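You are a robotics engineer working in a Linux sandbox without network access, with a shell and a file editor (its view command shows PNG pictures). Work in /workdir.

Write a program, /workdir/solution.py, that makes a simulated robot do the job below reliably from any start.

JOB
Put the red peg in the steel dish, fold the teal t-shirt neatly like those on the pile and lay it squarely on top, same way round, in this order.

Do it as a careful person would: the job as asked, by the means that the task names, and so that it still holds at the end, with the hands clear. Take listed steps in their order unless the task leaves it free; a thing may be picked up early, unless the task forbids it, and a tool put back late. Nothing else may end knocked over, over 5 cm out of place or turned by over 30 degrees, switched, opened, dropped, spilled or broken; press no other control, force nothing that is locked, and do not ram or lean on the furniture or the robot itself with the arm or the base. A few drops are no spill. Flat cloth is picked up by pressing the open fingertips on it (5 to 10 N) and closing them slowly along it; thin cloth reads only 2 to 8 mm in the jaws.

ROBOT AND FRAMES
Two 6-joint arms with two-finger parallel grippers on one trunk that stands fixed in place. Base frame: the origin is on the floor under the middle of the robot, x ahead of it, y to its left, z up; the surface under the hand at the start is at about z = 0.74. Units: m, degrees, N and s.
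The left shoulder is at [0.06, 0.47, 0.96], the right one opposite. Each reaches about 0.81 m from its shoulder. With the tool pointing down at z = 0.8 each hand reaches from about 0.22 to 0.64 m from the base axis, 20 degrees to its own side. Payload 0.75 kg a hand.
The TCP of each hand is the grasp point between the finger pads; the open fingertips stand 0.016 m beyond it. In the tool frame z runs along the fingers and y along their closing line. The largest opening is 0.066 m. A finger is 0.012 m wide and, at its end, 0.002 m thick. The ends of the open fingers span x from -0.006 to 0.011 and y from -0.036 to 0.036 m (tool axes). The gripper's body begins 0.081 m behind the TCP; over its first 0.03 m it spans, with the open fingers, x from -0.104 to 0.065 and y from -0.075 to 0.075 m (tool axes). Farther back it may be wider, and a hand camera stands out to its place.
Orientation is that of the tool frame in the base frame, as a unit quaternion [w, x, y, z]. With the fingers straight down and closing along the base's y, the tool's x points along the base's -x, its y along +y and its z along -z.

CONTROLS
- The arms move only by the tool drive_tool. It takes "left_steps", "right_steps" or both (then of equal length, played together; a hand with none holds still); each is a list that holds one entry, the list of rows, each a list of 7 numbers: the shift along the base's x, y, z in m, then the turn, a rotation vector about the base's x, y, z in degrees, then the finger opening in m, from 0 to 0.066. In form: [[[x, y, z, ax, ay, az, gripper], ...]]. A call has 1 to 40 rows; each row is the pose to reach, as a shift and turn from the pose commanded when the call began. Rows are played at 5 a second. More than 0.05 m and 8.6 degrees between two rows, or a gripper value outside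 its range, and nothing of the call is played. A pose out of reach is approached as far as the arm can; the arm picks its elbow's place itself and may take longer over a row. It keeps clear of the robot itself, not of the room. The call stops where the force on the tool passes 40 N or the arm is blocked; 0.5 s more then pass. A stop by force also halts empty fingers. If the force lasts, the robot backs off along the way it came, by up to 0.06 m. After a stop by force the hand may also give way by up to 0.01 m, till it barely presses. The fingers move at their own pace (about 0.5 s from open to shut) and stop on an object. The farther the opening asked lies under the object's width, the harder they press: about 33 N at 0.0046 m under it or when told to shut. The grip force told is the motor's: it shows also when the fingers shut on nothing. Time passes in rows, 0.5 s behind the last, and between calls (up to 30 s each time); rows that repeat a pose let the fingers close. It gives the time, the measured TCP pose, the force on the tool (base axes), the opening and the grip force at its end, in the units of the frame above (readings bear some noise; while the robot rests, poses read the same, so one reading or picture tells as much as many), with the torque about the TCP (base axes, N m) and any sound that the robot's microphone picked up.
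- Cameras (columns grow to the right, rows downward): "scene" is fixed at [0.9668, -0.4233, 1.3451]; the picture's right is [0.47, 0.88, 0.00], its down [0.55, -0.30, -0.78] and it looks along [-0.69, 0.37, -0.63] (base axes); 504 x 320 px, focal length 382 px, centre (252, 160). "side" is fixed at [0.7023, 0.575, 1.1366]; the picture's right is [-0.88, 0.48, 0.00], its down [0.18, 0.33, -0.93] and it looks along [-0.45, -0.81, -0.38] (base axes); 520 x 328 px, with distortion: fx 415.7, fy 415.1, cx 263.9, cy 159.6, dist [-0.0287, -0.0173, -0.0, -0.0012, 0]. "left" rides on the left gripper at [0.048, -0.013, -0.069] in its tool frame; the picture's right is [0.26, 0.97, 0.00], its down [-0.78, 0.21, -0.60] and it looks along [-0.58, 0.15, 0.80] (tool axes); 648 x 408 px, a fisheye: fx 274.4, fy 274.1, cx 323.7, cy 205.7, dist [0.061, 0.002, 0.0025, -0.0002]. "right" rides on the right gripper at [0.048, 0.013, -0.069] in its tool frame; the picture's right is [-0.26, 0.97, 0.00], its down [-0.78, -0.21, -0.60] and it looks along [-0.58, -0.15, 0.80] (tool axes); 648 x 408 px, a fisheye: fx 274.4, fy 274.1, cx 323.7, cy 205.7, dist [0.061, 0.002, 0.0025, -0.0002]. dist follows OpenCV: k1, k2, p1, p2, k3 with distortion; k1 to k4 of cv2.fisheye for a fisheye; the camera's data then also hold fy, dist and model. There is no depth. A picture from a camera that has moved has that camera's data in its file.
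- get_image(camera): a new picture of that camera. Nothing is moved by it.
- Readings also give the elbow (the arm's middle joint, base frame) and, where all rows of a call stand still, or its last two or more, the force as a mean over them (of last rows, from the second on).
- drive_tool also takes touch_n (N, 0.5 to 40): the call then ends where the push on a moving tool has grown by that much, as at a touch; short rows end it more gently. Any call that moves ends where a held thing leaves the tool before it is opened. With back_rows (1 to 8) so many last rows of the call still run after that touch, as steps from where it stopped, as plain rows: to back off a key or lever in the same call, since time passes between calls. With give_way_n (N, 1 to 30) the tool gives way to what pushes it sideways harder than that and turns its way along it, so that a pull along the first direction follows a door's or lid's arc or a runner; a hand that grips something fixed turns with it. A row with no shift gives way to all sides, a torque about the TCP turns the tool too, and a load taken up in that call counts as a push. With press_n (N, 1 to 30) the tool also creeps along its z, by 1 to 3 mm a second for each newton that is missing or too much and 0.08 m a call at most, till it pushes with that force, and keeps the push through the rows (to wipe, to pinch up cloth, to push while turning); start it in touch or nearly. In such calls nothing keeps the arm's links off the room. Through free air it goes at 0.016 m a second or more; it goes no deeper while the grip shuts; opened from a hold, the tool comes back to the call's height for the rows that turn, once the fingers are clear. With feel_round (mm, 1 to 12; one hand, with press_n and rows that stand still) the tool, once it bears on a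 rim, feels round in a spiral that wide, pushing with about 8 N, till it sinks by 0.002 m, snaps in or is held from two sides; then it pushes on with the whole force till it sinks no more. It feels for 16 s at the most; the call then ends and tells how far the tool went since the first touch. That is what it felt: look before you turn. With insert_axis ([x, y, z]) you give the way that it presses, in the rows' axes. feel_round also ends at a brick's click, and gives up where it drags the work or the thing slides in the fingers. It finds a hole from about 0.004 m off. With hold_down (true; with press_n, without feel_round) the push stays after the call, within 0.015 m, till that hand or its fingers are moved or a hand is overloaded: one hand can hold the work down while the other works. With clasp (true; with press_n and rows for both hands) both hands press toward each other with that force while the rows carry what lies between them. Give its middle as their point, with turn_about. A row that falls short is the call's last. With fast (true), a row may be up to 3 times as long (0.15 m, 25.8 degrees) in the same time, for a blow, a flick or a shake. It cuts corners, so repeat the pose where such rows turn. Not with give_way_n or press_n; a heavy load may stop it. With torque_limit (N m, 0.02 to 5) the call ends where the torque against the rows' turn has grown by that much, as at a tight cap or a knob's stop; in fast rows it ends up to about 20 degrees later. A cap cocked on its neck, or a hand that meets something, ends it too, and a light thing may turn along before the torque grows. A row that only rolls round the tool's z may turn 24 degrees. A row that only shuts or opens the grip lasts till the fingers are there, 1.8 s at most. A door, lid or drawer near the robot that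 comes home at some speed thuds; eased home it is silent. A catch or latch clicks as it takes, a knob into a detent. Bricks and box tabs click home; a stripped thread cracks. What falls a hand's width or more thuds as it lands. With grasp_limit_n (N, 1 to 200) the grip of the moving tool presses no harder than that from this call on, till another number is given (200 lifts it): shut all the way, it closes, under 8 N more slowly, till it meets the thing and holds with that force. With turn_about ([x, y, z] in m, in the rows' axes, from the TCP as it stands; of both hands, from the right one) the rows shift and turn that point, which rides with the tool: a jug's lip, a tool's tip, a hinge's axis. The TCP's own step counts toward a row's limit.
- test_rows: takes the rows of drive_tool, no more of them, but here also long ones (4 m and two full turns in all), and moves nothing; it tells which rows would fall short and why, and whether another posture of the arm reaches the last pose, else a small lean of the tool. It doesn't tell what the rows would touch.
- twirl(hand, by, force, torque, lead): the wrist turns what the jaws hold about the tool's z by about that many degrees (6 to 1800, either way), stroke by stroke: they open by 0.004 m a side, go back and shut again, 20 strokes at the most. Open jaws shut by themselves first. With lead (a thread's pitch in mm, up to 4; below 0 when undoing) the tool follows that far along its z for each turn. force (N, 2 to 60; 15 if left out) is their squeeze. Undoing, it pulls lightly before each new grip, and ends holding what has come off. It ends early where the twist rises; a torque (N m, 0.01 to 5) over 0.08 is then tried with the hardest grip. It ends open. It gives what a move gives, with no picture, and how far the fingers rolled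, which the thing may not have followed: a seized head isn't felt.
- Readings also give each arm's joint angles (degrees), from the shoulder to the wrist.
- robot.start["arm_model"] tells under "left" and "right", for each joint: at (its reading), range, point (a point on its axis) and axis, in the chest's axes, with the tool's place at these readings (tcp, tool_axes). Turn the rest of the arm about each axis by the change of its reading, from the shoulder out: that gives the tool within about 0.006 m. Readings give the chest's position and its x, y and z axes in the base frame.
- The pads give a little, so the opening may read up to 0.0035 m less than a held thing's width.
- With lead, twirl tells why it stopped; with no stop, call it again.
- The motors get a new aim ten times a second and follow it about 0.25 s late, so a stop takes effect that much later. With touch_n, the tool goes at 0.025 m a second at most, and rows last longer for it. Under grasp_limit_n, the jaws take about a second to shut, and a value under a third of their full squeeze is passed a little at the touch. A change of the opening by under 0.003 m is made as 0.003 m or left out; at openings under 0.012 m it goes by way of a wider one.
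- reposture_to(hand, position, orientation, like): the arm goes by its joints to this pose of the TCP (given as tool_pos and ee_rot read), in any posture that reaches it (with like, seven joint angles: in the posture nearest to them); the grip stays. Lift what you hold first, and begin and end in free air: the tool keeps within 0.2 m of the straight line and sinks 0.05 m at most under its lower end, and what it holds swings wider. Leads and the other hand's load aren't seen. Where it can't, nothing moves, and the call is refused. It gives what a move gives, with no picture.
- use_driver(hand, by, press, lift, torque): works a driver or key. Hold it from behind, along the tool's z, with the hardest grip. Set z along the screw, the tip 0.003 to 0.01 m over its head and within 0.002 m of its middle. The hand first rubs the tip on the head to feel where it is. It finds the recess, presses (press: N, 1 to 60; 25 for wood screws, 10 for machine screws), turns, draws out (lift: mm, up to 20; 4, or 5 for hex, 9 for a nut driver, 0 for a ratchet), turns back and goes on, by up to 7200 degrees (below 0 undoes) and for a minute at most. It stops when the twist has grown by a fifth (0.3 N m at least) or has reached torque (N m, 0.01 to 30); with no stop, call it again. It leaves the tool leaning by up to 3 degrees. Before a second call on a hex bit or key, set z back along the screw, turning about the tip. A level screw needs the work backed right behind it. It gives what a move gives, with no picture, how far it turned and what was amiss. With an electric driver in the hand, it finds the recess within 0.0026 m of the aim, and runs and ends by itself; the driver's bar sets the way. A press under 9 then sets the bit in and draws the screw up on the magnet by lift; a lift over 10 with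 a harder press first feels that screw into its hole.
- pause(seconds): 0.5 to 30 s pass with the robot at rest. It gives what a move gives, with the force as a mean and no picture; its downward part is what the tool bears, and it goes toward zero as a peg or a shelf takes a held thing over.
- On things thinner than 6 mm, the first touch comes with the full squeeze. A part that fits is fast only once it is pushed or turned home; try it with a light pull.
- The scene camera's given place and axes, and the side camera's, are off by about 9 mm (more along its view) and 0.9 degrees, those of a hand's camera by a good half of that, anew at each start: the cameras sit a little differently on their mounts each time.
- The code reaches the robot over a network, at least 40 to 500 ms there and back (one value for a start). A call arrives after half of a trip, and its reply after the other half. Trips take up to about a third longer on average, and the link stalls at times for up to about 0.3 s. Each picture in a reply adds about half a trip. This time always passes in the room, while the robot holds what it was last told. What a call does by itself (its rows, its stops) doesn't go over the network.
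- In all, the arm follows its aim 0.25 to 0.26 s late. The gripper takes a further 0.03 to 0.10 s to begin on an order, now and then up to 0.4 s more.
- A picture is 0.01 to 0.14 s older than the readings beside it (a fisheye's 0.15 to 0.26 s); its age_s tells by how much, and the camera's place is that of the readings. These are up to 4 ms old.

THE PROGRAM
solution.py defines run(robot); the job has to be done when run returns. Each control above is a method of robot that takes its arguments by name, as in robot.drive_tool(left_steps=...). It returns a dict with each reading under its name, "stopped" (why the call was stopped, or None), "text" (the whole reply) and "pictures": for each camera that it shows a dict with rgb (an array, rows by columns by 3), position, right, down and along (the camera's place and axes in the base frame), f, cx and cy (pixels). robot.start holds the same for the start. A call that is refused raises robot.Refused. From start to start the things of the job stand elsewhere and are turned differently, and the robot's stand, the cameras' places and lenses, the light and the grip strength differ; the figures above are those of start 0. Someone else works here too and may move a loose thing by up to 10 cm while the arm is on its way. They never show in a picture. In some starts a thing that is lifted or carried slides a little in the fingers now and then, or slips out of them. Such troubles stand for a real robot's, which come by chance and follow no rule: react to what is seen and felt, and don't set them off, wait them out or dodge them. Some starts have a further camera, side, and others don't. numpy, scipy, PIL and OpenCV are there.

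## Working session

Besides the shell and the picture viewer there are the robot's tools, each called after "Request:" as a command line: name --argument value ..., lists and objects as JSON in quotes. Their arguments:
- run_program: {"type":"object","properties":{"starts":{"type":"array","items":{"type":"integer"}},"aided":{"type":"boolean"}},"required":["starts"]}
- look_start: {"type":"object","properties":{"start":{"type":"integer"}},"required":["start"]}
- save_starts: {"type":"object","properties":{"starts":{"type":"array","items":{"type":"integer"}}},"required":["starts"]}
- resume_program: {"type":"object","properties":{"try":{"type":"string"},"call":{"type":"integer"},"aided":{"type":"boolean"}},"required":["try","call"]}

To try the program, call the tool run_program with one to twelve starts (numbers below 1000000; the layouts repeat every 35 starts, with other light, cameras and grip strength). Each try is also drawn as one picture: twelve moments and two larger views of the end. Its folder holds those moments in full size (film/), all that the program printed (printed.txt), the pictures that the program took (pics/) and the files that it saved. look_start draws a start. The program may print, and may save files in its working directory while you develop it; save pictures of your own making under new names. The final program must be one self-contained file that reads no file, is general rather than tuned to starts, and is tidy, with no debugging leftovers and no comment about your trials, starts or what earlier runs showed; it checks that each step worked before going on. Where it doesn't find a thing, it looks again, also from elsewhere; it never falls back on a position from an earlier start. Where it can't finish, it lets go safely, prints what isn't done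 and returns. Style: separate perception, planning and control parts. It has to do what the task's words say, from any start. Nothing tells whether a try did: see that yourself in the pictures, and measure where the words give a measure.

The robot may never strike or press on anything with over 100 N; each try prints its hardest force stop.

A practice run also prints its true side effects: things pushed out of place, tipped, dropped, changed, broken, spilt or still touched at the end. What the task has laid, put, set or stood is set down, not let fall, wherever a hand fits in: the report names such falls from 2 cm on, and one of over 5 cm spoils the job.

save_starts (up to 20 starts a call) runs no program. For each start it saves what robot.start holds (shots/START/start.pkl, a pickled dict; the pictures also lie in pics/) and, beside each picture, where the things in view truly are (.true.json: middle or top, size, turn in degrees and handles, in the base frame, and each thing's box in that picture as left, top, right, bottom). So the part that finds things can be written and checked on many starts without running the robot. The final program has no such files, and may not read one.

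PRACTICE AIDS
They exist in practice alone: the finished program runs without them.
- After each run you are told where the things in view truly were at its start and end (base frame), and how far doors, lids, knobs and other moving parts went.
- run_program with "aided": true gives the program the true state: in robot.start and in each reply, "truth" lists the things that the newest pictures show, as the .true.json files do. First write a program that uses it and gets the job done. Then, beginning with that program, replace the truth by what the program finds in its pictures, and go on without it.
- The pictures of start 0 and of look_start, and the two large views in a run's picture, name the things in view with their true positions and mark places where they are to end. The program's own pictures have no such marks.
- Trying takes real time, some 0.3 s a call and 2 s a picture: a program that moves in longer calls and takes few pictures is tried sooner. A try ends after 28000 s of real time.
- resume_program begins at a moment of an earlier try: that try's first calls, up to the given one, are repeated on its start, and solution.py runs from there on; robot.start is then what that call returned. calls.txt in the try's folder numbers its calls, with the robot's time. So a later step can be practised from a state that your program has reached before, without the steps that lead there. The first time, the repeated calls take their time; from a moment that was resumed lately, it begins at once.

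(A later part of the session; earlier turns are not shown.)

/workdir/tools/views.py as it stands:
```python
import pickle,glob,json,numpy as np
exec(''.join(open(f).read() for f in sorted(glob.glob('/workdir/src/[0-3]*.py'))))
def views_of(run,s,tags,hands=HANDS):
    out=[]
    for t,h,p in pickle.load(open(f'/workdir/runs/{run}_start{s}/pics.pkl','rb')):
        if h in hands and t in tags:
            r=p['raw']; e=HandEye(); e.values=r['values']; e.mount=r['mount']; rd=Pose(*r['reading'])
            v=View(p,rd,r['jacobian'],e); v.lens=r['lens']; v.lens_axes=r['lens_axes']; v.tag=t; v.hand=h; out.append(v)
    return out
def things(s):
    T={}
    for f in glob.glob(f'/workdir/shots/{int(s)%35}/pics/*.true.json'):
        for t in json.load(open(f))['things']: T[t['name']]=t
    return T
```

```bash
cd /workdir && cat src/40_job.py dev/dbg.py dev/var.py
```

```text
# ======================================================================================
# The job
# ======================================================================================

V = {}


class Job:
    def __init__(self, robot):
        self.rig = Rig(robot)
        self.shirt = self.pile = self.peg = self.dish = None

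    # ---- Looking round ----

    def get_bearings(self):
        rig = self.rig
        tag('cal')
        views = [rig.view(hand, rig.robot.start) for hand in HANDS]
        for left, right in ((((0.32, 0.20), 0.27, 0, 0), ((0.30, -0.15), 0.27, 0, 0)),
                            (((0.50, 0.22), 0.20, 0, 12), ((0.48, -0.14), 0.20, 20, 15)),
                            (((0.50, 0.27), 0.16, -80, 20), ((0.45, -0.10), 0.18, 80, 25)),
                            (((0.30, 0.30), 0.17, -60, 10), ((0.31, -0.05), 0.17, 60, 15))):
            views += rig.look({"left": hand_pose(*left), "right": hand_pose(*right)})
        for hand in HANDS:
            rig[hand].eye.mount = find_mount([view for view in views if view.eye is rig[hand].eye])
        self.shirt, quality = calibrate(views, [rig[hand].eye for hand in HANDS])
        show(self.shirt, quality)
        tag('side')
        views = [view for view in views if view.eye is rig["right"].eye]
        near = []
        for spot, yaw in (((0.33, -0.38), 80), ((0.40, -0.33), 0)):
            near += rig.look({"right": look_pose("right", spot, yaw, 0.32)})
        self.pile = find_pile(near + views[:2], self.shirt.scale)
        self.dish = find_dish(near + views)
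        self.peg = find_peg(near + views)
        report(self)

    # ---- The peg ----

    def pick_peg(self):
        rig = self.rig
        tag('peg')
        peg, yaw = self.peg, wrap(self.peg.angle - 20, 180) + 20
        for height in (0.12, 0.05, 0.05, 0.05):
            views = rig.look({"right": reaching_pose("right", peg.origin, height, tool_axes(yaw), OPEN)})
            expected, peg = peg, find_peg(views, peg.origin)
            if peg is None:
                return None
            yaw = wrap(peg.angle - 20, 180) + 20 if height > 0.1 else yaw + wrap(peg.angle - yaw, 180)
            if height < 0.1 and np.linalg.norm(peg.origin - expected.origin) < 0.015:
                break
        grip = reaching_pose("right", peg.origin, 0.003, tool_axes(yaw), 0.04)
        rig.move({"right": raised(grip, 0.025)})
        rig.move({"right": grip}, step=0.01, trust=0.0)
        rig.move({"right": [grip._replace(opening=0.0)] * 3}, trust=0.0)
        held_at = rig["right"].tip[2] - TABLE
        rig.rise(["right"], 0.10)
        return held_at

    def put_peg_in_dish(self):
        rig = self.rig
        held_at = self.pick_peg()
        tag('dish')
        views = rig.look({"right": look_pose("right", self.dish.origin + [-0.07, 0.13], 0, 0.14, 0.0)})
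        self.dish = find_dish(views, self.dish.origin) or self.dish
        log('  dish score', find_dish.score); report(self)
        yaw = wrap(self.dish.angle + 45, 180) - 45
        down = reaching_pose("right", self.dish.origin, held_at + 0.006, tool_axes(yaw))
        rig.go({"right": raised(down, 0.07)})
        rig.view("right")
        rig.move({"right": down}, step=0.012, trust=0.0)
        rig.move({"right": [down._replace(opening=0.028)] * 3}, trust=0.0)
        rig.rise(["right"], 0.07)
        views = rig.look({"right": look_pose("right", self.dish.origin, yaw, 0.2)})
        self.peg, self.dish = find_peg(views, self.dish.origin, TABLE + 0.004), find_dish(views, self.dish.origin)
        report(self)

    # ---- The shirt ----

    def find_shirt(self, name):
        tag(name)
        frame, first, last = self.shirt.frame, self.shirt.outline[:, 0].min(), self.shirt.outline[:, 0].max()
        views = self.rig.look({"left": look_pose("left", frame(max(last - 0.11, first + 0.28), 0.015), frame.angle - 90),
                               "right": look_pose("right", frame(first + 0.025, 0.015), frame.angle - 90)})
        self.shirt, quality = search(views, self.shirt)
        show(self.shirt, quality)
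        return views

    def slide(self, goal, spots, yaws):
        paths = slide_paths(self.shirt.frame, goal, {hand: np.array(spot) for hand, spot in spots.items()}, yaws, 0.006)
        self.rig.go({hand: raised(path[0], 0.1) for hand, path in paths.items()})
        self.rig.press_along(paths, V.get('sf', 6))
        self.rig.rise(HANDS, 0.06)
        self.shirt = self.shirt.but(goal)

    def pinch(self, places, name, lean=0.0, sweep=0.015, tilt=0.0):
        """Pinch the shirt's edge at places (point, inward angle, facing, bite); gives the grips and local frames."""
        rig, grips, frames = self.rig, {}, {}

        def grip_in(hand, frame, extra):
            point, inward, facing, bite = places[hand]
            return EdgeGrip(hand, frame(*point), frame.angle + inward, facing, bite + extra, tilt, 0.0, lean, sweep)

        hands = list(places)
        for extra in (0.0, 0.006, 0.012):
            tag(name + ' hover')
            hover = {hand: grip_in(hand, frames.get(hand, self.shirt.frame), extra).at_edge(0.045 + self.shirt.thickness)
                     ._replace(opening=OPEN) for hand in hands}
            for hand, view in zip(hands, rig.look(hover)):
                frames[hand] = align([view], self.shirt, places[hand][0], 0.015, 0.003)[0].frame
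                grips[hand] = grip_in(hand, frames[hand], extra)
                log('  local', hand, ((frames[hand](*places[hand][0]) - self.shirt.frame(*places[hand][0])) * 1000).round())
            rig.move({hand: grips[hand].at_edge(0.02 + self.shirt.thickness) for hand in hands})
            rig.press_along({hand: [grips[hand].at_edge(0.006 + self.shirt.thickness / 5, shut) for shut in np.linspace(0, 1, 9)]
                             for hand in hands})
            tag(name + ' pinch'); [rig.view(hand) for hand in hands]
            hands = [hand for hand in hands if not rig.holds_cloth(hand)]
            if not hands:
                return grips, frames
            log('  MISSED', hands)
            rig.rise(hands, 0.04, 0.02)
        raise GiveUp("the cloth does not stay in the fingers")

    def fold_side(self, side, name):
        rig, k = self.rig, self.shirt.scale
        half = 0.0945
        mirror = {"left": half + V.get('wl', 0.005), "right": half + V.get('wr', 0.002)}
        bite = V.get('bite', 0.036)
        places = {"left": ((0.30 * k, side * 0.237 * k), -side * 90, -side, V.get('bl', bite)),
                  "right": ((0.025, side * 0.167 * k), -side * 90, side, bite)}
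        grips, frames = self.pinch(places, name)
        paths = {}
        for hand, grip in grips.items():
            s, t = frames[hand].local(grip.spot)
            points = arch(grip.spot, frames[hand](s, 2 * side * mirror[hand] - t), V.get('rise', 0.7), (0.008, V.get('z1', 0.014)))
            paths[hand] = grip.carry(points, (0, -V.get('l1', 15)), 0, (grip.tilt, 0))
        rig.move({hand: path[:6] for hand, path in paths.items()}, step=0.03, trust=0.9)
        rig.move({hand: path[6:] for hand, path in paths.items()}, step=0.03)
        tag(name + ' over'); [rig.view(hand) for hand in HANDS]
        rig.move({hand: release_path(hand, rig[hand].aim, -side * self.shirt.frame.across, V.get('gr', 0.014), V.get('comb', 0.03)) for hand in HANDS})
        self.shirt = self.shirt.but(**{"left" if side > 0 else "right": side * np.array([half - 0.01, half])})

    def fold_in_half(self):
        rig, shirt = self.rig, self.shirt
        middle = (shirt.folds["left"] + shirt.folds["right"]) / 2
        bite, apart = V.get('hb', 0.032), V.get('ht', 0.068)
        places = {"left": ((0.0, middle[0] + apart - 0.003), 6, 1, bite), "right": ((0.0, middle[0] - apart), 0, -1, bite)}
        rig.go({"left": hand_pose(shirt.frame(0.03, middle[0] + apart), 0.17, shirt.frame.angle + 90, -13),
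                "right": hand_pose(shirt.frame(0.0, -0.19), 0.17, shirt.frame.angle - 90, -13)})
        grips, frames = self.pinch(places, 'half', tilt=V.get('htilt', -13))
        top = V.get('H', 0.26)
        centre = np.mean([grip.spot for grip in grips.values()], 0)
        pull = np.array(V.get('apex', (0.285, -0.15))) - centre
        rig.move({hand: grip.carry(descent(grip.spot + pull, grip.spot, (top, 0.01), 0.0)[::-1], 0, 0, grip.tilt)
                  for hand, grip in grips.items()}, step=0.03, trust=0.9)
        tag('half lifted'); scene(rig)
        views = [rig.view(hand) for hand in HANDS]
        drag = top - 0.1 - pull @ shirt.frame.along
        far = (0.44 * shirt.scale, middle[1])
        found, quality = max((align(views, shirt.but(shirt.frame.moved(-drag - more, 0)), far, 0.03, 0.003, radius=0.13, swivel=10)
                              for more in (-0.03, 0, 0.03)), key=lambda pair: pair[1])
        show(found, quality); log('  dragged', shirt.frame.local(found.frame.origin).round(3), 'guess', round(drag, 3), 'far', found.frame(*far).round(3))
        frame = found.frame.moved(0, (found.folds["left"][1] + found.folds["right"][1]) / 2)
        twist = wrap(frame.angle - shirt.frame.angle)
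        land = V.get('land', 0.425) * shirt.scale
        paths = {}
        for (hand, grip), side in zip(grips.items(), (1, -1)):
            end = frame(land - bite, side * (np.linalg.norm(grip.spot - centre) + V.get('spread', 0.002)))
            points = descent(grip.spot + pull, end, (top, V.get('hz', 0.024)), V.get('sag', 0.4))
            paths[hand] = grip.carry(points, (0, -V.get('hl', 10)), (0, twist + (8 if side > 0 else 0)), grip.tilt)
        rig.move(paths, step=0.03)
        tag('half over'); [rig.view(hand) for hand in HANDS]
        rig.move({hand: release_path(hand, rig[hand].aim, frame.along, 0.016, V.get('hcomb', 0.03)) for hand in HANDS})
        rig.go({"left": hand_pose((0.38, 0.22), 0.25, -160), "right": hand_pose((0.42, -0.15), 0.25, -36)})
        self.shirt = Garment(frame, shirt.scale).folded(0.185, 0.235)

    def lay_on_pile(self, views):
        rig, shirt = self.rig, self.shirt
        tag('pile')
        seen = rig.look({"left": look_pose("left", (0.35, 0.35)), "right": look_pose("right", self.pile.shirt.middle.origin + [0.03, 0], 0, 0.32)})[1:]
        self.pile = find_pile(seen, shirt.scale, self.pile) or self.pile
        report(self)
        tag('bundle')
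        fold = np.mean(shirt.folds["waist"])
        view, = rig.look({"right": look_pose("right", shirt.frame(fold + 0.04, 0.065), shirt.frame.angle - 90, 0.17)})
        shirt, quality = align([view], shirt, slack=0.006)
        show(shirt, quality)
        fold = np.mean(shirt.folds["waist"])
        middle = np.interp(fold + 0.07, (0, shirt.length), (shirt.folds["left"] + shirt.folds["right"]) / 2)
        inward = shirt.frame.angle + np.degrees(np.diff(shirt.folds["waist"])[0] / -0.2)
        bite = V.get('pb', 0.045)
        grip = EdgeGrip("right", shirt.frame(fold, middle), inward, -1, bite, lean=V.get('pl', 0), sweep=0.02)
        tag('bundle hover')
        rig.look({"right": grip.at_edge(0.045)})
        rig.press_along({"right": [grip.at_edge(0.012, shut) for shut in np.linspace(0, 1, 9)]}, V.get('pf', 7))
        tag('bundle pinch'); rig.view("right")
        level = 0.062
        length = shirt.folded_length - bite
        goal = self.pile.shirt.middle
        twist = (goal.angle + 180 - inward) % 360
        high = level + length + 0.035
        apex = grip.spot + V.get('fwd', 0.08) * shirt.frame.along
        hang = V.get('hang', 0)
        rig.move({"right": grip.carry(descent(apex, grip.spot, (high, 0.015), 0.7)[::-1], (grip.lean, hang))}, step=0.03, trust=0.9)
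        tag('hanging'); scene(rig)
        end = goal(bite - shirt.folded_length / 2 - V.get('px', 0.005), 0)
        start = end + (length + V.get('drag', 0.01)) * goal.along
        rig.move({"right": grip.carry([np.r_[apex + (start - apex) * w, high] for w in np.linspace(0, 1, 8)], hang, (0, twist))}, step=0.03, twist=7)
        scene(rig); rig.view("right")
        path = grip.carry(descent(start, end, (level + length - V.get('dip', 0.0), level + V.get('pz', 0.018)), V.get('psag', 0.7)), (hang, -V.get('pl1', 5)), twist)
        rig.move({"right": path[:6]}, step=0.02)
        tag('laying'); scene(rig); rig.view("right")
        rig.move({"right": path[6:]}, step=0.02)
        tag('laid'); rig.view("right")
        rig.move({"right": release_path("right", rig["right"].aim, -goal.along, V.get('pg', 0.024), V.get('pcomb', 0.02))})
        tag('end')
        rig.look({"right": look_pose("right", self.pile.shirt.middle.origin + [0.01, -0.05], 90, 0.3)})
        rig.look({"right": look_pose("right", self.pile.shirt.middle.origin - [0.04, 0], 0, 0.3)}); scene(rig)

    def do(self):
        self.get_bearings()
        self.put_peg_in_dish()
        tag('slide1')
        self.slide(Frame((0.47, -0.10), 84), {"left": (0.35, 0.06), "right": (0.06, -0.07)}, {"left": -30, "right": 10})
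        self.find_shirt('rot')
        self.fold_side(1, 'near')
        self.find_shirt('near')
        tag('slide2')
        self.slide(Frame((0.32, -0.11), 90), {"left": (0.39, -0.03), "right": (0.05, -0.025)}, {"left": -30, "right": 40})
        self.find_shirt('slid')
        self.fold_side(-1, 'far')
        self.find_shirt('far')
        tag('slide3')
        middle = np.mean([self.shirt.folds["left"][0], self.shirt.folds["right"][0]])
        self.slide(Frame((0.355, -0.09), 54), {"left": (0.415, 0.0), "right": (0.04, middle)}, {"left": 0, "right": 80})
        self.find_shirt('strip')
        self.fold_in_half()
        self.lay_on_pile(self.find_shirt('half'))
import pickle,time
LOG=open('log.txt','w')
def log(*a): print(*a,file=LOG,flush=True)
BODY=np.array([[x,y,z] for x,yy in((-0.104,0.04),(-0.03,0.075),(0.065,0.075)) for y in(-yy,yy) for z in(-0.081,-0.111)])
PICS=[]; TAG=['']
def tag(t): TAG[0]=t; log('==',t)
def truth(r,name):
    for t in r.get('truth',[]):
        if t['name']==name: return t
_cf=Arm.command_for
def cf(s,pose):
    c=_cf(s,pose); q=s.aim_joints; e=np.linalg.norm(s.chain.forward(q)[0]+s.eye.error(s.aim_jacobian)[:3]-pose.tcp)
    if e>0.006 or q[1]>67.5 or q[2]<12: log('  UNREACHABLE',s.hand,np.round(pose.tcp,3),round(e,3),q.round())
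    if abs(q[4])<15: log('  WRIST',s.hand,np.round(pose.tcp,3),q.round())
    if abs(q[5])>168: log('  ROLL',s.hand,np.round(pose.tcp,3),q.round())
    B=pose.tcp+BODY@pose.axes.T
    if ((B[:,0]<0.162)&(B[:,2]<0.905)).any(): log('  PLATE',s.hand,np.round(pose.tcp,3))
    if B[:,2].min()<0.755: log('  TABLE',s.hand,np.round(pose.tcp,3))
    return c
Arm.command_for=cf
_mv=Rig.move; NCALL=[0]
def mv(s,paths,**kw):
    ok=_mv(s,paths,**kw); r=s.reply
    for h in paths:
        a=s[h]; log(f"t={r['clock']:.1f} {h} tip {np.round(a.tip,3)} err {np.round((a.pose.tcp-a.aim.tcp)*1000)} dR {np.round(turn_between(a.aim.axes,a.pose.axes),1)} F {a.force} w {r[h+'_width']}")
    ex=[l for l in r['text'].split('\n') if l and not l.startswith(('clock','left_','right_','chest','left joints','right joints','stops so far'))and 'stops so far' not in l]
    if ex or not ok: log('  !!',ok,r['stopped'],ex)
    return ok
Rig.move=mv
_vw=Rig.view
def vw(s,hand,reply=None):
    v=_vw(s,hand,reply); PICS.append((TAG[0],hand,v)); sh=truth(s.shown,'teal t-shirt')
    if sh and str(sh)!=getattr(s,'lastsh',''): s.lastsh=str(sh); log('  truth',{k:x for k,x in sh.items() if k not in('name','corners','box')})
    return v
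Rig.view=vw
def scene(rig):
    r=rig.robot.get_image(camera='scene')
    if 'pictures' in r: PICS.append((TAG[0],'scene',r['pictures']['scene']))
def dump():
    out=[]
    for t,h,v in PICS:
        if isinstance(v,dict): out.append((t,h,v)); continue
        p=v.pose; A=v.lens_axes@p.axes.T
        out.append((t,h,dict(rgb=v.rgb,position=v.cast(np.zeros(3))[0],right=A[0],down=A[1],along=A[2],f=v.focal[0],fy=v.focal[1],cx=v.centre[0],cy=v.centre[1],dist=v.distortion,model='fisheye',clear=np.packbits(v.clear),
            raw=dict(reading=tuple(v.reading),jacobian=v.jacobian,lens=v.lens,lens_axes=v.lens_axes,values=v.eye.values,mount=v.eye.mount))))
    pickle.dump(out,open('pics.pkl','wb'))
def show(g,q=None): log('  SHIRT',g.frame.origin.round(3),round(g.frame.angle,1),{k:np.round(v,3).tolist() for k,v in g.folds.items()},'q',q and round(q,2))
def which(robot):
    return min(STARTS,key=lambda k:np.abs(np.array(STARTS[k])-robot.start['left_tool_pos']).sum())
def run(robot):
    import traceback
    try: main(robot)
    except Exception:
        log(traceback.format_exc()); print('EXC',traceback.format_exc().split('\n')[-2])
    finally: dump()
def report(j):
    f=lambda F:F and (F.origin.round(3).tolist(),round(F.angle))
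    log('  THINGS peg',f(j.peg),'dish',f(j.dish),'pile',j.pile and (f(j.pile.shirt.middle),np.round([j.pile.shirt.width,j.pile.shirt.folded_length,j.pile.top],3)))
def main(robot):
    V.update(VAR.get(which(robot),{})); log(V); Job(robot).do()
VAR={0:dict(),3:dict(pb=0.053),6:dict(pb=0.038),7:dict(psag=1.1),9:dict(psag=0.3,bite=0.042),11:dict(hang=25,pb=0.05),
4:dict(hang=-15,pb=0.05),1:dict(pb=0.058,bite=0.042),2:dict(pf=12,pb=0.05,sag=0.0),5:dict(pb=0.05,psag=1.0,dip=0.03,drag=0.0,sag=0.8),8:dict(pb=0.05,dip=0.02,drag=0.04,psag=1.0),10:dict(fwd=0.12,pb=0.05,hb=0.038)}
```

View /workdir/viz/m1.png

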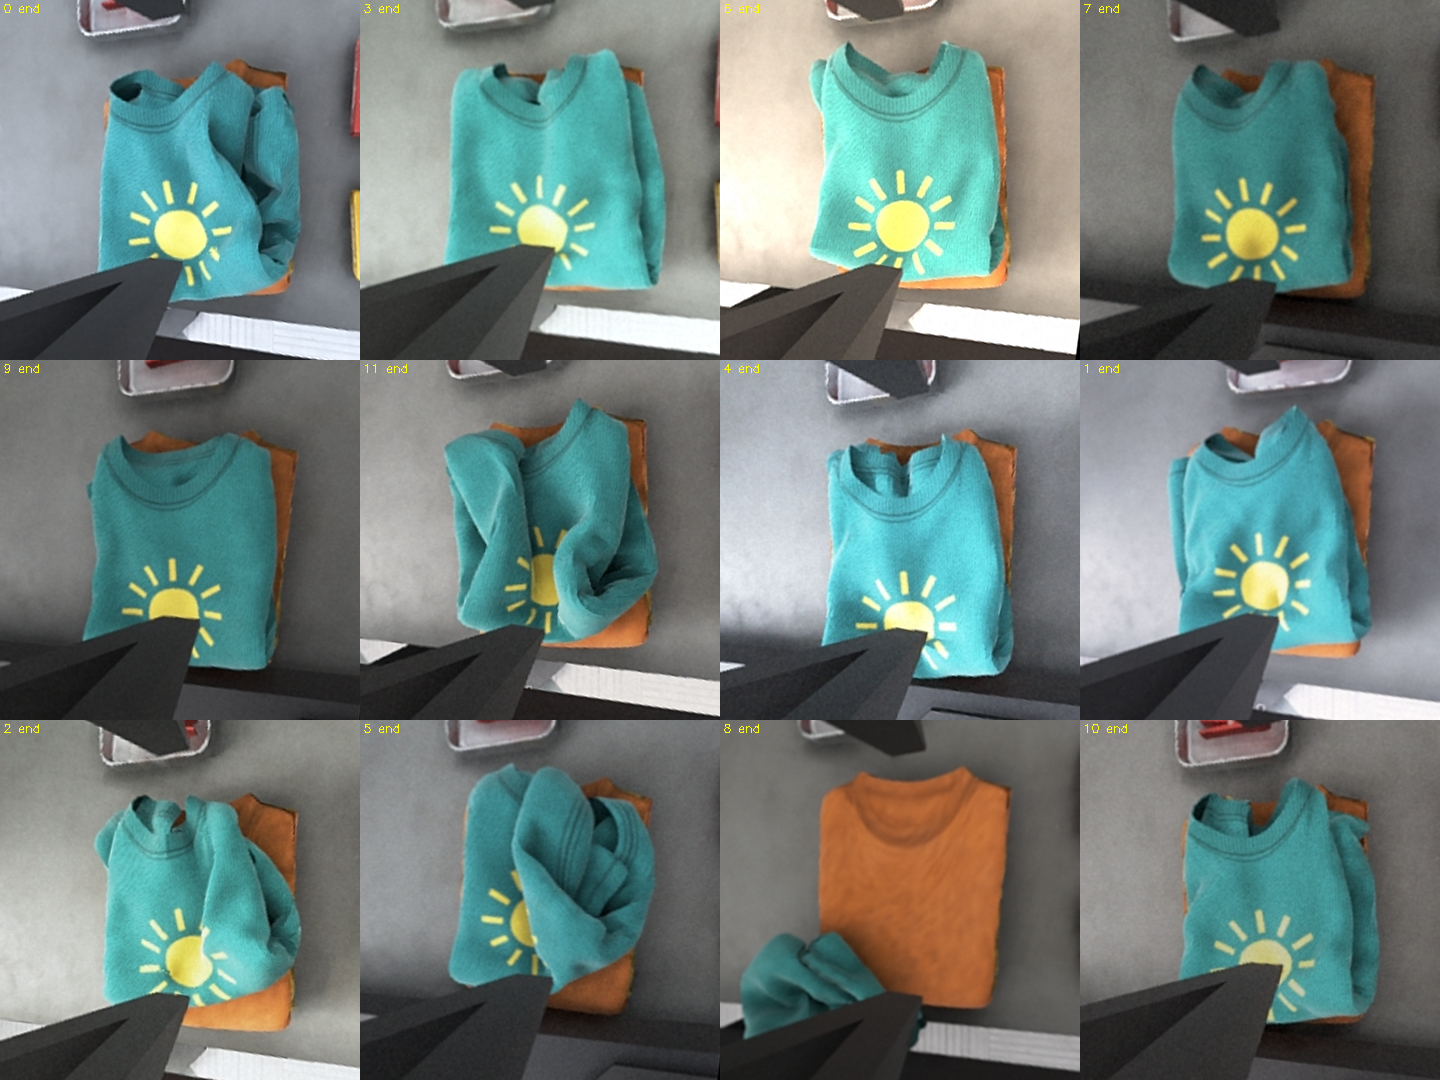

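```bash
cd /workdir && cat tools/crop.py tools/top.py tools/show.py tools/dry.py tools/mk.sh tools/perr.py tools/load.py; ls runs | tail -15; ls runs/013_start0
```

```text
import sys,pickle,glob; sys.path.insert(0,'tools')
from geo import *; from montage import montage
# crop.py run starts cols size x,y,z,r  tag:cam[:index] ...   virtual pinhole view aimed at a point ('P' = pile)
from views import things
def aimed(p,c,r,size):
    if 'model' not in p and 'dist' not in p: p=dict(p,dist=[0]*5,model='pinhole',fy=p['f'])
    o=np.array(p['position']); a=np.array(c)-o; d=np.linalg.norm(a); a/=d
    rt=np.cross(a,[0,0,1]) if abs(a[2])<0.9 else np.cross(a,[1,0,0]); rt/=np.linalg.norm(rt); dn=np.cross(a,rt)
    u=np.linspace(-r,r,size); P=np.array(c)+u[None,:,None]*rt+u[:,None,None]*dn
    uv=project(p,P).astype(np.float32)
    return cv2.remap(p['rgb'],uv[...,0],uv[...,1],cv2.INTER_CUBIC)[:,:,::-1].copy()
if __name__=='__main__':
    run,starts,cols,size=sys.argv[1],sys.argv[2].split(','),int(sys.argv[3]),int(sys.argv[4]); ims=[];labs=[]
    for s in starts:
        A=pickle.load(open(f'runs/{run}_start{s}/pics.pkl','rb')); pile=things(s.split('_')[0])['folded orange t-shirt']['centre']
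        for spec in sys.argv[5:]:
            t,cam,i,box=spec.split(':'); b=box.split(',')
            if b[0]=='P': c=np.array(pile)+[0,0,float(b[1])]; r=float(b[2])
            else: c=list(map(float,b[:3])); r=float(b[3])
            L=[p for tag,k,p in A if tag==t and k==cam]
            ims.append(aimed(L[int(i)],c,r,size) if len(L)>max(int(i),-int(i)-1) else np.zeros((size,size,3),np.uint8)); labs.append(f'{s} {t}')
    cv2.imwrite('viz/m1.png',montage(ims,cols,1.0,labs))
import sys,pickle; sys.path.insert(0,'tools')
from geo import *; from montage import montage
# top.py run starts cols scale x0,x1,y0,y1[,z] tag...
def fuse(ps,box,z,res=0.001):
    x0,x1,y0,y1=box; X,Y=np.meshgrid(np.arange(x1,x0,-res),np.arange(y1,y0,-res),indexing='ij'); P=np.stack([X,Y,np.full_like(X,z)],-1)
    best=np.zeros(X.shape); out=np.zeros((*X.shape,3),np.uint8)
    for p in ps:
        uv=project(p,P).astype(np.float32); clear=np.unpackbits(p['clear'])[:408*648].reshape(408,648)
        d=P-p['position']; w=cv2.remap(clear,uv[...,0],uv[...,1],cv2.INTER_NEAREST)*abs(d[...,2])/np.linalg.norm(d,axis=-1)**2
        im=cv2.remap(p['rgb'],uv[...,0],uv[...,1],cv2.INTER_CUBIC); m=w>best; out[m]=im[m]; best[m]=w[m]
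    out=out[:,:,::-1].copy()
    for x in np.arange(np.ceil(x0*10),x1*10)/10:
        for y in np.arange(np.ceil(y0*10),y1*10)/10: cv2.circle(out,(int((y1-y)/res),int((x1-x)/res)),1,(0,0,255),-1)
    return out
if __name__=='__main__':
    run,starts,cols,scale=sys.argv[1],sys.argv[2].split(','),int(sys.argv[3]),float(sys.argv[4]); box=list(map(float,sys.argv[5].split(','))); z=box[4] if len(box)>4 else 0.748
    ims=[];labs=[]
    for s in starts:
        A=pickle.load(open(f'runs/{run}_start{s}/pics.pkl','rb'))
        for t in sys.argv[6:]:
            ims.append(fuse([p for tag,c,p in A if tag==t and c!='scene'],box[:4],z)); labs.append(f'{s} {t}')
    cv2.imwrite('viz/m1.png',montage(ims,cols,scale,labs))
import sys,pickle,glob; sys.path.insert(0,'tools')
from geo import *; from montage import montage
# usage: show.py run starts(comma) cols scale filter...
run,starts,cols,scale=sys.argv[1],sys.argv[2].split(','),int(sys.argv[3]),float(sys.argv[4]); flt=sys.argv[5:]
ims=[];labs=[]
for s in starts:
    for tag,cam,p in pickle.load(open(f'runs/{run}_start{s}/pics.pkl','rb')):
        lab=f'{s} {tag} {cam}'
        if not flt or any(f in lab for f in flt): ims.append(p['rgb'][:,:,::-1].copy()); labs.append(lab)
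cv2.imwrite('viz/m1.png',montage(ims,cols,scale,labs))
# offline check: perfect robot, perception stubbed out
import sys,os,pickle,numpy as np,importlib.util,json,glob
from scipy.spatial.transform import Rotation as Rot
class Fake:
    class Refused(Exception): pass
    def __init__(s,k,S):
        s.start=pickle.load(open(f'/workdir/shots/{k}/start.pkl','rb')); s.T={}; s.S=S
        for f in glob.glob(f'/workdir/shots/{k}/pics/*.true.json'):
            for t in json.load(open(f))['things']: s.T[t['name']]=t
        s.r=dict(s.start); s.r['text']=''; s.r['stopped']=None; s.K={h:S.Chain(s.start,h) for h in S.HANDS}
    def drive_tool(s,left_steps=None,right_steps=None,**kw):
        r=dict(s.r); tr={}
        for h,st in(('left',left_steps),('right',right_steps)):
            q=r[h+'_ee_rot']; R=Rot.from_quat([*q[1:],q[0]]); p=np.array(r[h+'_tool_pos']); tr[h]=[(p,R)]*40
            if st:
                a=np.array(st[0]); n=len(a); assert n<=40
                assert np.linalg.norm(np.diff(np.vstack([np.zeros(3),a[:,:3]]),axis=0),axis=1).max()<=0.05
                tr[h]=[(p+x[:3],Rot.from_rotvec(x[3:6],degrees=True)*R) for x in a]
                j=np.array(r[h+'_joint angles'])[[0,1,3,4,5,6]]
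                for p,R in tr[h][::3]+tr[h][-1:]: j=s.K[h].inverse(s.S.Pose(p,R.as_matrix(),0),j)[0]
                r[h+'_joint angles']=np.insert(j,2,0)
                r[h+'_tool_pos']=p.tolist(); q=R.as_quat(); r[h+'_ee_rot']=[q[3],*q[:3]]; r[h+'_width']=max(0.003,a[-1,6])
        B=np.array([[x,y,z] for x,yy in((-0.104,0.04),(-0.06,0.04),(-0.03,0.075),(0.02,0.075),(0.065,0.075)) for y in(-yy,0,yy) for z in(-0.081,-0.115,-0.15)]+[[0,y,z] for y in(-.036,.036) for z in(0.016,-0.03)])
        g=min(np.linalg.norm((tr['left'][i][0]+tr['left'][i][1].apply(B))[:,None]-(tr['right'][i][0]+tr['right'][i][1].apply(B)),axis=-1).min() for i in range(n))
        if g<0.04: s.S.log('  HANDS CLOSE',round(g,3))
        r['clock']+=n*0.2+0.6; s.r=r; return r
    def get_image(s,camera): return {'pictures':s.start['pictures'],'text':''}
    def pause(s,seconds): return s.r
for k in map(int,sys.argv[1].split(',')):
    os.chdir('/tmp'); sp=importlib.util.spec_from_file_location('S','/workdir/solution.py'); S=importlib.util.module_from_spec(sp); sp.loader.exec_module(S)
    f=Fake(k,S); sh=f.T['teal t-shirt']; oc=np.array(sh['own_corners'])[:,:2]; hem=(oc[0]+oc[1])/2
    S.Arm.LAG=np.zeros(6); S.dump=lambda:0; S.find_mount=lambda v:np.zeros(3); S.FAKE=f
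    S.calibrate=lambda v,e:(S.Garment(S.Frame(hem,S.bearing(np.array(sh['neck'][:2])-hem)),1.0),1.0)
    S.align=lambda v,g,**k:(g,1.0); S.search=lambda v,g,*a,**k:(g,1.0)
    if os.path.exists('/workdir/tools/stubs.py'): exec(open('/workdir/tools/stubs.py').read())
    S.run(f); t=''; bad={}
    for l in open('/tmp/log.txt').read().split('\n'):
        if l.startswith('=='): t=l
        if l.startswith(('  UNR','  PLA','  TAB','  HAN','  WRI','  ROL')): bad.setdefault((t,*l.split()[:2]),[]).append(l)
    print('start',k,'clock %.0f'%f.r['clock']); [print('  ',k[0],len(b),b[len(b)//2]) for k,b in bad.items()]
#!/bin/bash
cd /workdir; cat src/[0-4]*.py dev/starts.py dev/dbg.py "$@" > solution.py
import sys,re,glob,numpy as np
SH={'left':np.array([.06,.47]),'right':np.array([.06,-.47])}
R={}
for f in sorted(glob.glob(f'runs/{sys.argv[1]}_start*/log.txt')):
    L=open(f).read().split('\n')
    for i,l in enumerate(L):
        if l.startswith('==') and l.endswith(('pinch','over')):
            for h in SH:
                rows=[x for x in L[max(0,i-10):i] if f' {h} tip' in x]
                if len(rows)<2 or h not in L[i-1]+L[i-2] or (l.startswith('== bundle') and h=='left'): continue
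                out=[]
                for x in rows[-2:]:
                    tip,err=[np.array(m.split(),float) for m in re.findall(r'\[([^\]]*)\]',x)[:2]]
                    r=tip[:2]-SH[h]; n=np.linalg.norm(r); r/=n
                    out+=[err[:2]@r,err[1]*r[0]-err[0]*r[1],err[2]]
                R.setdefault((l,h),[]).append([n*1000]+out+[float(x.split()[-1])*1000])
for k,v in R.items(): v=np.array(v); print(k,len(v),'reach,before(rad,tan,z),after(rad,tan,z),w',v.mean(0).round(1),'sd',v.std(0).round(1))
import glob,pickle,numpy as np
G={}
exec(''.join(open(f).read() for f in sorted(glob.glob('/workdir/src/[0-3]*.py'))),G)
globals().update({k:v for k,v in G.items() if not k.startswith('__')})
def rd(d,h):
    q=d[h+'_ee_rot']; return Pose(np.array(d[h+'_tool_pos'],float),Rotation.from_quat([*q[1:],q[0]]).as_matrix(),d.get(h+'_width',0.066))
def tframe(sh):
    oc=np.array(sh['own_corners'])[:,:2]; hem=(oc[0]+oc[1])/2; return Frame(hem,bearing(np.array(sh['neck'][:2])-hem))
012_start7
012_start8
012_start9
013_start0
013_start1
013_start10
013_start11
013_start2
013_start3
013_start4
013_start5
013_start6
013_start7
013_start8
013_start9
calls.txt
film
film.png
log.txt
pics
pics.pkl
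printed.txt
solution.py
```

```bash
cd /workdir && python3 tools/top.py 013 0,3,6,7,9,11,4,1,2,5,8,10 4 1.0 0.38,0.72,-0.02,0.34,0.76 half && cp viz/m1.png viz/m2.png && python3 tools/crop.py 013 0,3,6,7,9,11,4,1,2,5,8,10 6 270 hanging:scene:0:0.5,0.1,0.93,0.17 hanging:scene:1:0.42,-0.38,0.93,0.2 laying:scene:0:P,0.07,0.17; python3 tools/perr.py 013
```

```text
('== near hover', 'right') 12 reach,before(rad,tan,z),after(rad,tan,z),w [479.6 -13.4   4.5   1.8   2.4   2.8  23.8  65.9] sd [1.6 2.3 2.4 2.6 1.5 1.9 2.9 0.2]
('== near pinch', 'left') 12 reach,before(rad,tan,z),after(rad,tan,z),w [342.5   0.9   0.7   0.8   2.9  -1.   -1.2   3.3] sd [8.2 2.5 0.8 0.8 4.7 0.8 2.2 0.5]
('== near pinch', 'right') 12 reach,before(rad,tan,z),after(rad,tan,z),w [493.3   0.5  -0.8   1.    6.9   5.2  -3.7   3.2] sd [5.9 2.1 0.8 1.7 3.6 0.9 1.4 0.6]
('== near over', 'left') 12 reach,before(rad,tan,z),after(rad,tan,z),w [521.   -1.3  -2.9  -3.9  -2.5  -0.7  -5.2   3.3] sd [6.9 4.6 1.2 1.3 1.1 1.3 1.9 0.4]
('== near over', 'right') 12 reach,before(rad,tan,z),after(rad,tan,z),w [ 5.166e+02 -3.000e-01  4.500e+00 -1.800e+00  3.000e-01  9.000e-01
 -2.000e-01  3.100e+00] sd [8.  3.2 0.7 1.3 1.2 0.8 1.4 0.5]
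('== far hover', 'left') 12 reach,before(rad,tan,z),after(rad,tan,z),w [333.6   6.4  -1.   -4.8   2.8  -2.5   2.6  65.8] sd [2.  1.3 0.8 1.2 1.3 1.1 1.5 0.2]
('== far hover', 'right') 12 reach,before(rad,tan,z),after(rad,tan,z),w [454.6   6.1   0.8  -1.2   6.    1.9   4.2  65.8] sd [1.1 2.4 1.4 2.2 1.1 1.1 2.  0.2]
('== far pinch', 'left') 12 reach,before(rad,tan,z),after(rad,tan,z),w [553.5  -2.    1.1  -1.5  19.2  -4.7  -3.6   3.4] sd [9.3 2.4 0.8 2.2 3.8 2.3 2.1 0.5]
('== far pinch', 'right') 12 reach,before(rad,tan,z),after(rad,tan,z),w [558.5  -3.1  -1.3  -2.3  18.2   0.7  -5.2   3.6] sd [8.6 1.3 1.  1.  3.  3.3 1.1 0.9]
('== far over', 'left') 12 reach,before(rad,tan,z),after(rad,tan,z),w [380.5   1.6   1.4   0.5  -2.1   0.6   5.2   3.4] sd [6.5 3.2 1.1 2.2 1.3 1.2 1.2 0.5]
('== far over', 'right') 12 reach,before(rad,tan,z),after(rad,tan,z),w [ 5.087e+02  2.000e-01 -1.800e+00 -1.100e+00  5.000e-01 -3.000e-01
  4.600e+00  3.200e+00] sd [7.6 4.2 1.3 2.1 1.5 0.8 1.8 0.5]
('== half hover', 'left') 12 reach,before(rad,tan,z),after(rad,tan,z),w [568.6   4.1  -1.2  16.9   1.9  -3.7  -4.5  65.8] sd [8.8 0.9 1.1 4.  1.3 0.9 1.8 0.2]
('== half hover', 'right') 12 reach,before(rad,tan,z),after(rad,tan,z),w [ 5.331e+02  4.700e+00  5.300e+00  1.080e+01 -2.000e-01  7.000e-01
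 -4.400e+00  6.590e+01] sd [4.4 1.2 0.9 3.2 1.1 1.  1.8 0.1]
('== half pinch', 'left') 12 reach,before(rad,tan,z),after(rad,tan,z),w [572.2  -0.9   1.4   0.   17.9  -3.3  -2.6   5. ] sd [6.7 2.  0.9 2.5 3.7 2.4 3.1 0.9]
('== half pinch', 'right') 12 reach,before(rad,tan,z),after(rad,tan,z),w [ 5.307e+02  0.000e+00  4.000e-01  7.000e-01  3.200e+00  2.500e+00
 -4.400e+00  5.000e+00] sd [4.2 1.3 0.8 1.  3.6 1.7 1.3 1. ]
('== half over', 'left') 12 reach,before(rad,tan,z),after(rad,tan,z),w [512.1   6.7  -1.7  -6.1  -8.5  -0.7   7.1   4.3] sd [9.4 3.5 2.4 4.9 1.5 1.  4.2 1.2]
('== half over', 'right') 12 reach,before(rad,tan,z),after(rad,tan,z),w [566.4   5.7  -5.6   1.8  -7.2   6.6  -6.7   3.6] sd [13.6  3.6  2.3  1.5  1.3  1.3  2.3  0.7]
('== bundle hover', 'right') 12 reach,before(rad,tan,z),after(rad,tan,z),w [472.5   1.6  -1.9   7.4   3.3   2.3  -1.2  65.8] sd [12.1  2.5  1.   2.7  1.9  2.1  3.2  0.2]
('== bundle pinch', 'right') 12 reach,before(rad,tan,z),after(rad,tan,z),w [ 4.797e+02 -3.800e+00 -1.200e+00 -1.300e+00  8.000e+00  2.000e-01
 -4.700e+00  7.800e+00] sd [14.2  1.4  0.9  0.8  1.5  1.3  1.4  0.5]
```

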